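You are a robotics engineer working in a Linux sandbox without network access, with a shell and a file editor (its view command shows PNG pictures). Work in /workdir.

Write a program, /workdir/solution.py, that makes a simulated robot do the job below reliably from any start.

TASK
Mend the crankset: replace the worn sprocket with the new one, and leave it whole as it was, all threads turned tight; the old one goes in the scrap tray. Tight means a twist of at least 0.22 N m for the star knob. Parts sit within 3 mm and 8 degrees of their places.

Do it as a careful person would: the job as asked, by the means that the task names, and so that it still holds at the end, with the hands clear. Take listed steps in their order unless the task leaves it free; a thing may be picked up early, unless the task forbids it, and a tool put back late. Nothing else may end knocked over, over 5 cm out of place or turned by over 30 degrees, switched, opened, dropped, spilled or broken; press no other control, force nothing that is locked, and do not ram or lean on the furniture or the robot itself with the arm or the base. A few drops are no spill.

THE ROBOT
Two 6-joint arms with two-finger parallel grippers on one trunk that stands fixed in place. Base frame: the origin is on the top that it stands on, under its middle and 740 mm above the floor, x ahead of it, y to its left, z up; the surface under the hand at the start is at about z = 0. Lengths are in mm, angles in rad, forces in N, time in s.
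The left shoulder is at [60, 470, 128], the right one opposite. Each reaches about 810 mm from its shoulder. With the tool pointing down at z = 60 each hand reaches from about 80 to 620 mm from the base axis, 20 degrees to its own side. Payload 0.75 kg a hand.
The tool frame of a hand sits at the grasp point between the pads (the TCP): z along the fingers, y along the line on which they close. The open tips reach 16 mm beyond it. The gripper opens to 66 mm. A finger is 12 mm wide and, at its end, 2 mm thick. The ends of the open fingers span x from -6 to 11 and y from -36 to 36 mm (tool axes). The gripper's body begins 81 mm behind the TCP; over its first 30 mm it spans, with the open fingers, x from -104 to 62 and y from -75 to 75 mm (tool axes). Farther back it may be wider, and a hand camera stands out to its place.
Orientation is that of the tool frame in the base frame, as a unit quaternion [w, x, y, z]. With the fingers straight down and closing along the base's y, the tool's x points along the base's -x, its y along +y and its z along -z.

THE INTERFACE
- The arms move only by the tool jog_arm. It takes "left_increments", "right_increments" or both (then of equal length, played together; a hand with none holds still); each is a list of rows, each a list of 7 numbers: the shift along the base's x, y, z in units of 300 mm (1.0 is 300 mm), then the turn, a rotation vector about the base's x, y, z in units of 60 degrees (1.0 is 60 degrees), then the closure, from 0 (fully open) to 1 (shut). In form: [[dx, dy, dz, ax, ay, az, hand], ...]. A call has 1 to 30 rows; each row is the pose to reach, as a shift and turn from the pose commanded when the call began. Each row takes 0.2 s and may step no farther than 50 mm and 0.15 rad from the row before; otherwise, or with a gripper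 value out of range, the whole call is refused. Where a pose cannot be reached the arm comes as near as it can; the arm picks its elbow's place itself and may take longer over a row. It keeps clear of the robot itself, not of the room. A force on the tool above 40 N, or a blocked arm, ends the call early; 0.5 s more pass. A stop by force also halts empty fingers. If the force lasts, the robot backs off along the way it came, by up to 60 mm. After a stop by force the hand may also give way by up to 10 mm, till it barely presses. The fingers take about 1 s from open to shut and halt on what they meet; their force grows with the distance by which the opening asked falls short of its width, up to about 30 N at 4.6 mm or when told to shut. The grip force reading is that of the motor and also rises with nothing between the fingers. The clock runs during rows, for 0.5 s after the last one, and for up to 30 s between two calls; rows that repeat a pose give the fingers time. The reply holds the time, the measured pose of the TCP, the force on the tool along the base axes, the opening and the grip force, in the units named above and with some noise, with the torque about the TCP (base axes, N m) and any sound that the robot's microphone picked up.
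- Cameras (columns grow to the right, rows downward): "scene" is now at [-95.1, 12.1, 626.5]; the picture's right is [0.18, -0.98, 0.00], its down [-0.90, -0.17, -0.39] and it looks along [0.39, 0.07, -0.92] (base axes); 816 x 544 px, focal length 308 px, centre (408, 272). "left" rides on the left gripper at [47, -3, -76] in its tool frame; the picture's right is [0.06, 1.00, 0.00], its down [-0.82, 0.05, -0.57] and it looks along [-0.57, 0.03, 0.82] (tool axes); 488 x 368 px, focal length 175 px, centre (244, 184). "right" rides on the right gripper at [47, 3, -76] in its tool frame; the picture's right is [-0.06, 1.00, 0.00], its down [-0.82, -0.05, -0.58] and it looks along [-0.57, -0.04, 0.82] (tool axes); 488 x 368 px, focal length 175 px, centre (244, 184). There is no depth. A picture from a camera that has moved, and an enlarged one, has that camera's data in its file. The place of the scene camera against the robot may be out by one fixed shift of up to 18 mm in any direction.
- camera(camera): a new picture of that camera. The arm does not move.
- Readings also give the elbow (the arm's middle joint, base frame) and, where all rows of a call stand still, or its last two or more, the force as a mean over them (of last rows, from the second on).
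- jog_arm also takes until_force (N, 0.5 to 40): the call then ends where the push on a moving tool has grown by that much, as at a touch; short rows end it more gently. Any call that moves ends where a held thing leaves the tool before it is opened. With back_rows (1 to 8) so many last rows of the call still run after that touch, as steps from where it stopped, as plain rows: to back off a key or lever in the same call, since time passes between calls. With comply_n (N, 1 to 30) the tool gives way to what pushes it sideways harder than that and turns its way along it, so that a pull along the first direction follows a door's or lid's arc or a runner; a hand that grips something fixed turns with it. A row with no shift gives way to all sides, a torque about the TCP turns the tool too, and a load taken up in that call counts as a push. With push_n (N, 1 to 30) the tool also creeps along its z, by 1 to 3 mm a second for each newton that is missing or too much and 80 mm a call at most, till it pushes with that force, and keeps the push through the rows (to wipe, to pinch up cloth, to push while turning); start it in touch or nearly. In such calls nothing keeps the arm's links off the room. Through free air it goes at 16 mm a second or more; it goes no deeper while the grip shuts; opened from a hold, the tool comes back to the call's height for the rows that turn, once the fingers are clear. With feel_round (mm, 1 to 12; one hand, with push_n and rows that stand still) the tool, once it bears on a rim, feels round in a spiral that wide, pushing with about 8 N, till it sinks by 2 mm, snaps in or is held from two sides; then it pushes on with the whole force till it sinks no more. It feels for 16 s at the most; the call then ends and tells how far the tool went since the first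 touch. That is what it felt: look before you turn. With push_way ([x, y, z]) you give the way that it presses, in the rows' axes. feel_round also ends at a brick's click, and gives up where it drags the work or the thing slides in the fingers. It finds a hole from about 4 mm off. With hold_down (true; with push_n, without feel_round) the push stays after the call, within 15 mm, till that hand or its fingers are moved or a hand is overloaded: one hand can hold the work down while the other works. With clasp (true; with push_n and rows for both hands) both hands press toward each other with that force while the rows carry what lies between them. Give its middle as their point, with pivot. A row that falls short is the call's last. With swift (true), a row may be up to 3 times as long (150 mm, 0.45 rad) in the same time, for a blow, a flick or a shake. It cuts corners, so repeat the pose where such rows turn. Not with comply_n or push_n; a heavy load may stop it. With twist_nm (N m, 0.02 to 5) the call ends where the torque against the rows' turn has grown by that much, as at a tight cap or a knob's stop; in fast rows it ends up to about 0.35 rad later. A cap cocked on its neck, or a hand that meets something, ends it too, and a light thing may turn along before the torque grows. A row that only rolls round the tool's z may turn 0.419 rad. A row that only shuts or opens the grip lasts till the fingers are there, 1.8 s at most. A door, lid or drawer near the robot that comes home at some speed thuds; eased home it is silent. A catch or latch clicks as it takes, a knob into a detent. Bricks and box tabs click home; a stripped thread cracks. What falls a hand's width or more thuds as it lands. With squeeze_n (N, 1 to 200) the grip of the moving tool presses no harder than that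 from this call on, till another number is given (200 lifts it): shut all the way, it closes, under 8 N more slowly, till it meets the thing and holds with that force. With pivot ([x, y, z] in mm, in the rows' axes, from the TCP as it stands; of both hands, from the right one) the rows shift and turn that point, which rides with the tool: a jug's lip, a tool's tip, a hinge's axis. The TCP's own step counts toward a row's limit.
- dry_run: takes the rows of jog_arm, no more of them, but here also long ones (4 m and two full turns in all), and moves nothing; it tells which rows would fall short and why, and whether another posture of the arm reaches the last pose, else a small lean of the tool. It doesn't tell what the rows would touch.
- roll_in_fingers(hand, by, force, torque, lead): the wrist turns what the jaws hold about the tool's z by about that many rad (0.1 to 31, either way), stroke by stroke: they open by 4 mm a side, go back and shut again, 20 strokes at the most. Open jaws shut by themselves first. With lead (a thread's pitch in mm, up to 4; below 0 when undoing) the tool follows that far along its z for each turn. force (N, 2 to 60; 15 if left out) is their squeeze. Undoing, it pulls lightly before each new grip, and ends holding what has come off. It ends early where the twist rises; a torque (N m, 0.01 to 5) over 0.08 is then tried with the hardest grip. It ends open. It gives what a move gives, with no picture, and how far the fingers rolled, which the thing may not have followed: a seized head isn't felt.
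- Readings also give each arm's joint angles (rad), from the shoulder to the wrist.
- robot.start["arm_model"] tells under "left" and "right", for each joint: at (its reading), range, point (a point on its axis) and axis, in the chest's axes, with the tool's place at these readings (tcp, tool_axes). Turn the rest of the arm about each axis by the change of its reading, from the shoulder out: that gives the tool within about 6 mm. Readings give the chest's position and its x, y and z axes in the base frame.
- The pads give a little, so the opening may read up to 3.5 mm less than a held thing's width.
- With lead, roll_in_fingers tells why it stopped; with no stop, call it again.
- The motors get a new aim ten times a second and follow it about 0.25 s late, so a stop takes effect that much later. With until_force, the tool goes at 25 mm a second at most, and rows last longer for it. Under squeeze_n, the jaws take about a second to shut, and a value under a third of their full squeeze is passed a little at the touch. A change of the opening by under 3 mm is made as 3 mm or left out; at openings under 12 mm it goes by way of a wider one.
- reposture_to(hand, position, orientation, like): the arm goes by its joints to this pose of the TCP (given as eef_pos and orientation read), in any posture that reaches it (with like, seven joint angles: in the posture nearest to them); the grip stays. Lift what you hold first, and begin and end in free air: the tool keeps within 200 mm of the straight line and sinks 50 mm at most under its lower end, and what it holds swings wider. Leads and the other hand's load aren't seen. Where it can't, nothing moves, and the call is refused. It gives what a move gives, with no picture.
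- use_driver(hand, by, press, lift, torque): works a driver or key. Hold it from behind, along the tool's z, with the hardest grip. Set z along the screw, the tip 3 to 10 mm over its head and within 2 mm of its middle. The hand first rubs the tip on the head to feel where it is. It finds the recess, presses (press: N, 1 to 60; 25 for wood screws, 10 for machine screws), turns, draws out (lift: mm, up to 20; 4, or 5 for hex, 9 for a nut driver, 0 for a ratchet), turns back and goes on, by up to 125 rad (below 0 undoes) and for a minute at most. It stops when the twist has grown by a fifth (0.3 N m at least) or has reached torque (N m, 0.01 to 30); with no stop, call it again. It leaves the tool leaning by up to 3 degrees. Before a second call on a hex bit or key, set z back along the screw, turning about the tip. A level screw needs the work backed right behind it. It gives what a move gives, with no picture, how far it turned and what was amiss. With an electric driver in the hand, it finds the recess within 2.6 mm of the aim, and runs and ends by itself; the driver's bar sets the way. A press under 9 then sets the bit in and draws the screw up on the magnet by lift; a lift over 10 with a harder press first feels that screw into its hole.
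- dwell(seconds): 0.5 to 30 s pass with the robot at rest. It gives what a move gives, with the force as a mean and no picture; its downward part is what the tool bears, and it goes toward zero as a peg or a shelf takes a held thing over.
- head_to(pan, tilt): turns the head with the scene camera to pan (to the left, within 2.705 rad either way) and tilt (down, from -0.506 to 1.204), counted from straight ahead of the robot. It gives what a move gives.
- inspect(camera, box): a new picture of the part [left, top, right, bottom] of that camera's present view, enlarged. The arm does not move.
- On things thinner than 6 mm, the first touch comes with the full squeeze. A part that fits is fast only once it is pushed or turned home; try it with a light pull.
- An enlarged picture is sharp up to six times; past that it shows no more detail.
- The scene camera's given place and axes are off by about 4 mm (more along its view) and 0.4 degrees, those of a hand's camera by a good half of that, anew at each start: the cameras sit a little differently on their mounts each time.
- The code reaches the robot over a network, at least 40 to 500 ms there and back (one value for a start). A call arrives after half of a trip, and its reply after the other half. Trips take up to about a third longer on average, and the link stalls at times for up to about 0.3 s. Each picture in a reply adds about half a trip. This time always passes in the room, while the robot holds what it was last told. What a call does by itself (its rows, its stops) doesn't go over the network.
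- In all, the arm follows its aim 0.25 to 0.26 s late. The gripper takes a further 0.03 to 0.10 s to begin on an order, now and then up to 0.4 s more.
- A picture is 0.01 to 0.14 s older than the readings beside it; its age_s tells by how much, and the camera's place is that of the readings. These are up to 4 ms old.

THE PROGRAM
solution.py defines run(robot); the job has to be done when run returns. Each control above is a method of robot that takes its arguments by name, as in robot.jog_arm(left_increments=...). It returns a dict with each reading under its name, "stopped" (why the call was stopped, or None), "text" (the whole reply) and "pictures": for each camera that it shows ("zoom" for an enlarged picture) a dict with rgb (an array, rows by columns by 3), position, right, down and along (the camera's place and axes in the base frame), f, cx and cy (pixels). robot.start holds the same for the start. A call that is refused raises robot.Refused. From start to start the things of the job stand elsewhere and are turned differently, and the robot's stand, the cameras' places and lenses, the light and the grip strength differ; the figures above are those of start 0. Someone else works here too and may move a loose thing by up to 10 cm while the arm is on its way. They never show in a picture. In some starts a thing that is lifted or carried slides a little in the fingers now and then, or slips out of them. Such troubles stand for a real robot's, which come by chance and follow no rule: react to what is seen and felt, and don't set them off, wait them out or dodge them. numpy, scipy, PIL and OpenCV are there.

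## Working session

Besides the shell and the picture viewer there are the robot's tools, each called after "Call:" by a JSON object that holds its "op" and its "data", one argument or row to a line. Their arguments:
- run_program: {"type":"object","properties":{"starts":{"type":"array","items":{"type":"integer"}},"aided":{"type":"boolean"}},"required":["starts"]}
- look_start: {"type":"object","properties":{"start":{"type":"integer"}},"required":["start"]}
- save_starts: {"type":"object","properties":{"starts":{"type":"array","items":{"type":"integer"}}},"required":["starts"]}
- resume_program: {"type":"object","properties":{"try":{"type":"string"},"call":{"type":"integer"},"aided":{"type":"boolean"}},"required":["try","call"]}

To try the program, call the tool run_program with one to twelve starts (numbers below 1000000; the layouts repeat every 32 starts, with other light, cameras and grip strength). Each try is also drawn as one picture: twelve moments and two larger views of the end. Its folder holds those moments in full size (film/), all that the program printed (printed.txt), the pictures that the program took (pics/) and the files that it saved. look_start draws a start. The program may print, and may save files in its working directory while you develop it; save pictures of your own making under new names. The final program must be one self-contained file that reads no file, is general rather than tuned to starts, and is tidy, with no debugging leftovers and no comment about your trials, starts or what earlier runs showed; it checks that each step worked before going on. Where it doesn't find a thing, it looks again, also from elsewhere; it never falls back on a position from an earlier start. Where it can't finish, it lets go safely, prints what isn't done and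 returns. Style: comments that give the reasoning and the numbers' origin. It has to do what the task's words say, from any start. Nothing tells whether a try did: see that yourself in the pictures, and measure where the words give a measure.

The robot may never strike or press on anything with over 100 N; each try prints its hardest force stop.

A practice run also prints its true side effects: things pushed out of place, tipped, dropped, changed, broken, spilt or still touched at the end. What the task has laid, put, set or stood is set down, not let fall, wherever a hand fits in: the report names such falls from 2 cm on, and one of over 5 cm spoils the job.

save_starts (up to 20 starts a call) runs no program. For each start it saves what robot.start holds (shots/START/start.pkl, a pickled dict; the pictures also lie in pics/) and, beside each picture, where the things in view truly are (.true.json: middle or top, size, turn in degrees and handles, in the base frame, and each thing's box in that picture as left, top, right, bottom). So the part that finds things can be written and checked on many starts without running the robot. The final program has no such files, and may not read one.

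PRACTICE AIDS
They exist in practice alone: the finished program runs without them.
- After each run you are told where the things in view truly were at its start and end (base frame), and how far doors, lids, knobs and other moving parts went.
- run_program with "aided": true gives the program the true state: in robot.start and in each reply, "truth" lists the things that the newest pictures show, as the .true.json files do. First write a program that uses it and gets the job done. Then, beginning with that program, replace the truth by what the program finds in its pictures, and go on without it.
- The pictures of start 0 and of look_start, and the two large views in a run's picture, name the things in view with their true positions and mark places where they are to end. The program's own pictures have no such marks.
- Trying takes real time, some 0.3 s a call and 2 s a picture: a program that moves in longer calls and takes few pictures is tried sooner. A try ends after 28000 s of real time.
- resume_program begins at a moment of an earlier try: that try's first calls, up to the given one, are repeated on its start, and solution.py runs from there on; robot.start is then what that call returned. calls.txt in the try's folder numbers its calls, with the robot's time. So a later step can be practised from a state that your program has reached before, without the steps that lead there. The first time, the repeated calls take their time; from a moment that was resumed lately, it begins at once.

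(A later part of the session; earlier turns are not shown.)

View /tmp/t230.png

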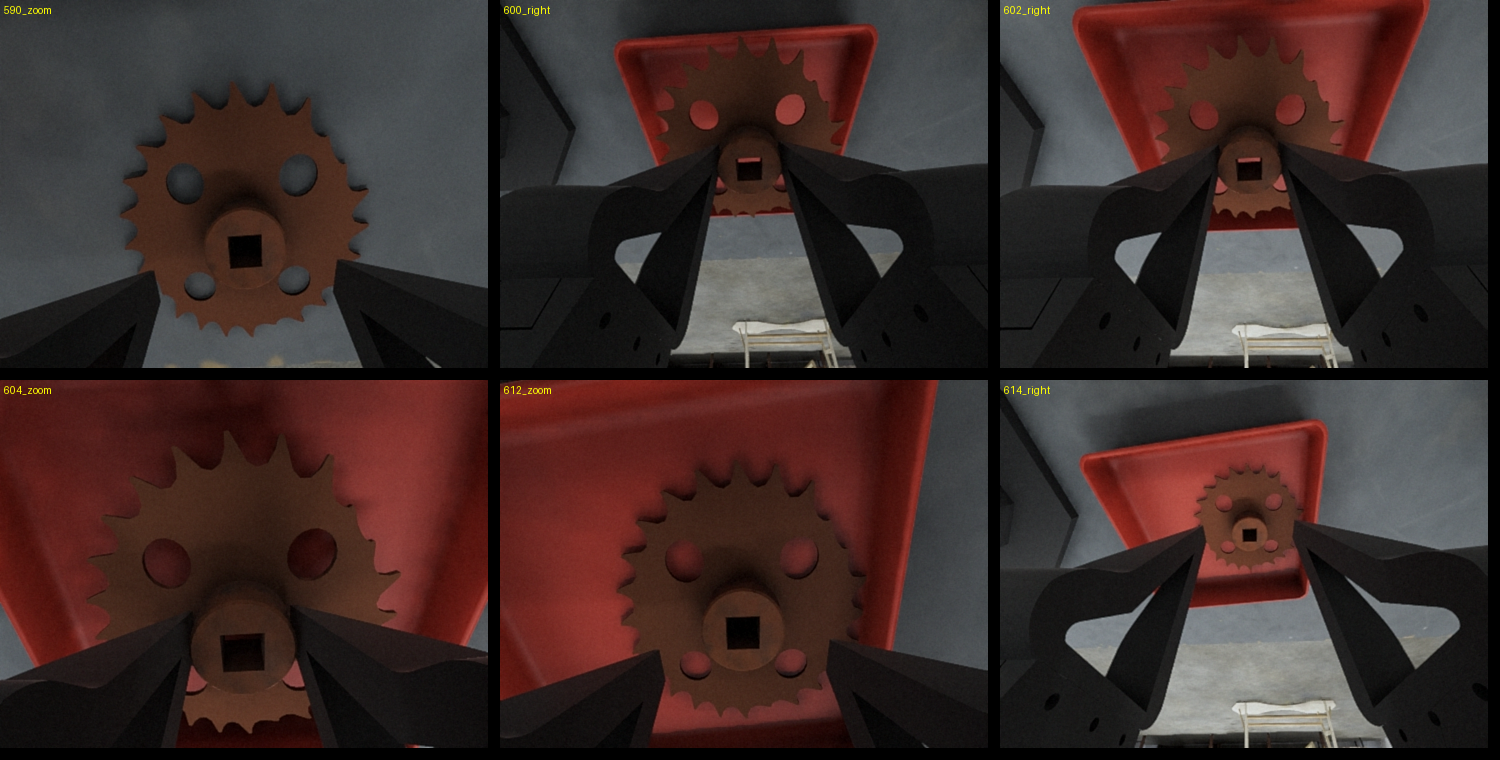

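```bash
cd /workdir && md5sum solution.py runs/055_start238/solution.py runs/054_start215/solution.py && grep -n "^import\|^from" solution.py && grep -c slipped runs/05[45]_start*/printed.txt | awk -F: '{n+=$2; t+=($2>0)} END{print n" slips in "t" of "NR" tries"}'
```

```text
ce419892603a4be7a61107585085e6e0  solution.py
ce419892603a4be7a61107585085e6e0  runs/055_start238/solution.py
ce419892603a4be7a61107585085e6e0  runs/054_start215/solution.py
17:from collections import namedtuple
18:from itertools import product
20:import cv2
21:import numpy as np
22:from numpy.linalg import inv, norm
23:from scipy.optimize import least_squares
24:from scipy.spatial.transform import Rotation
10 slips in 8 of 24 tries
```

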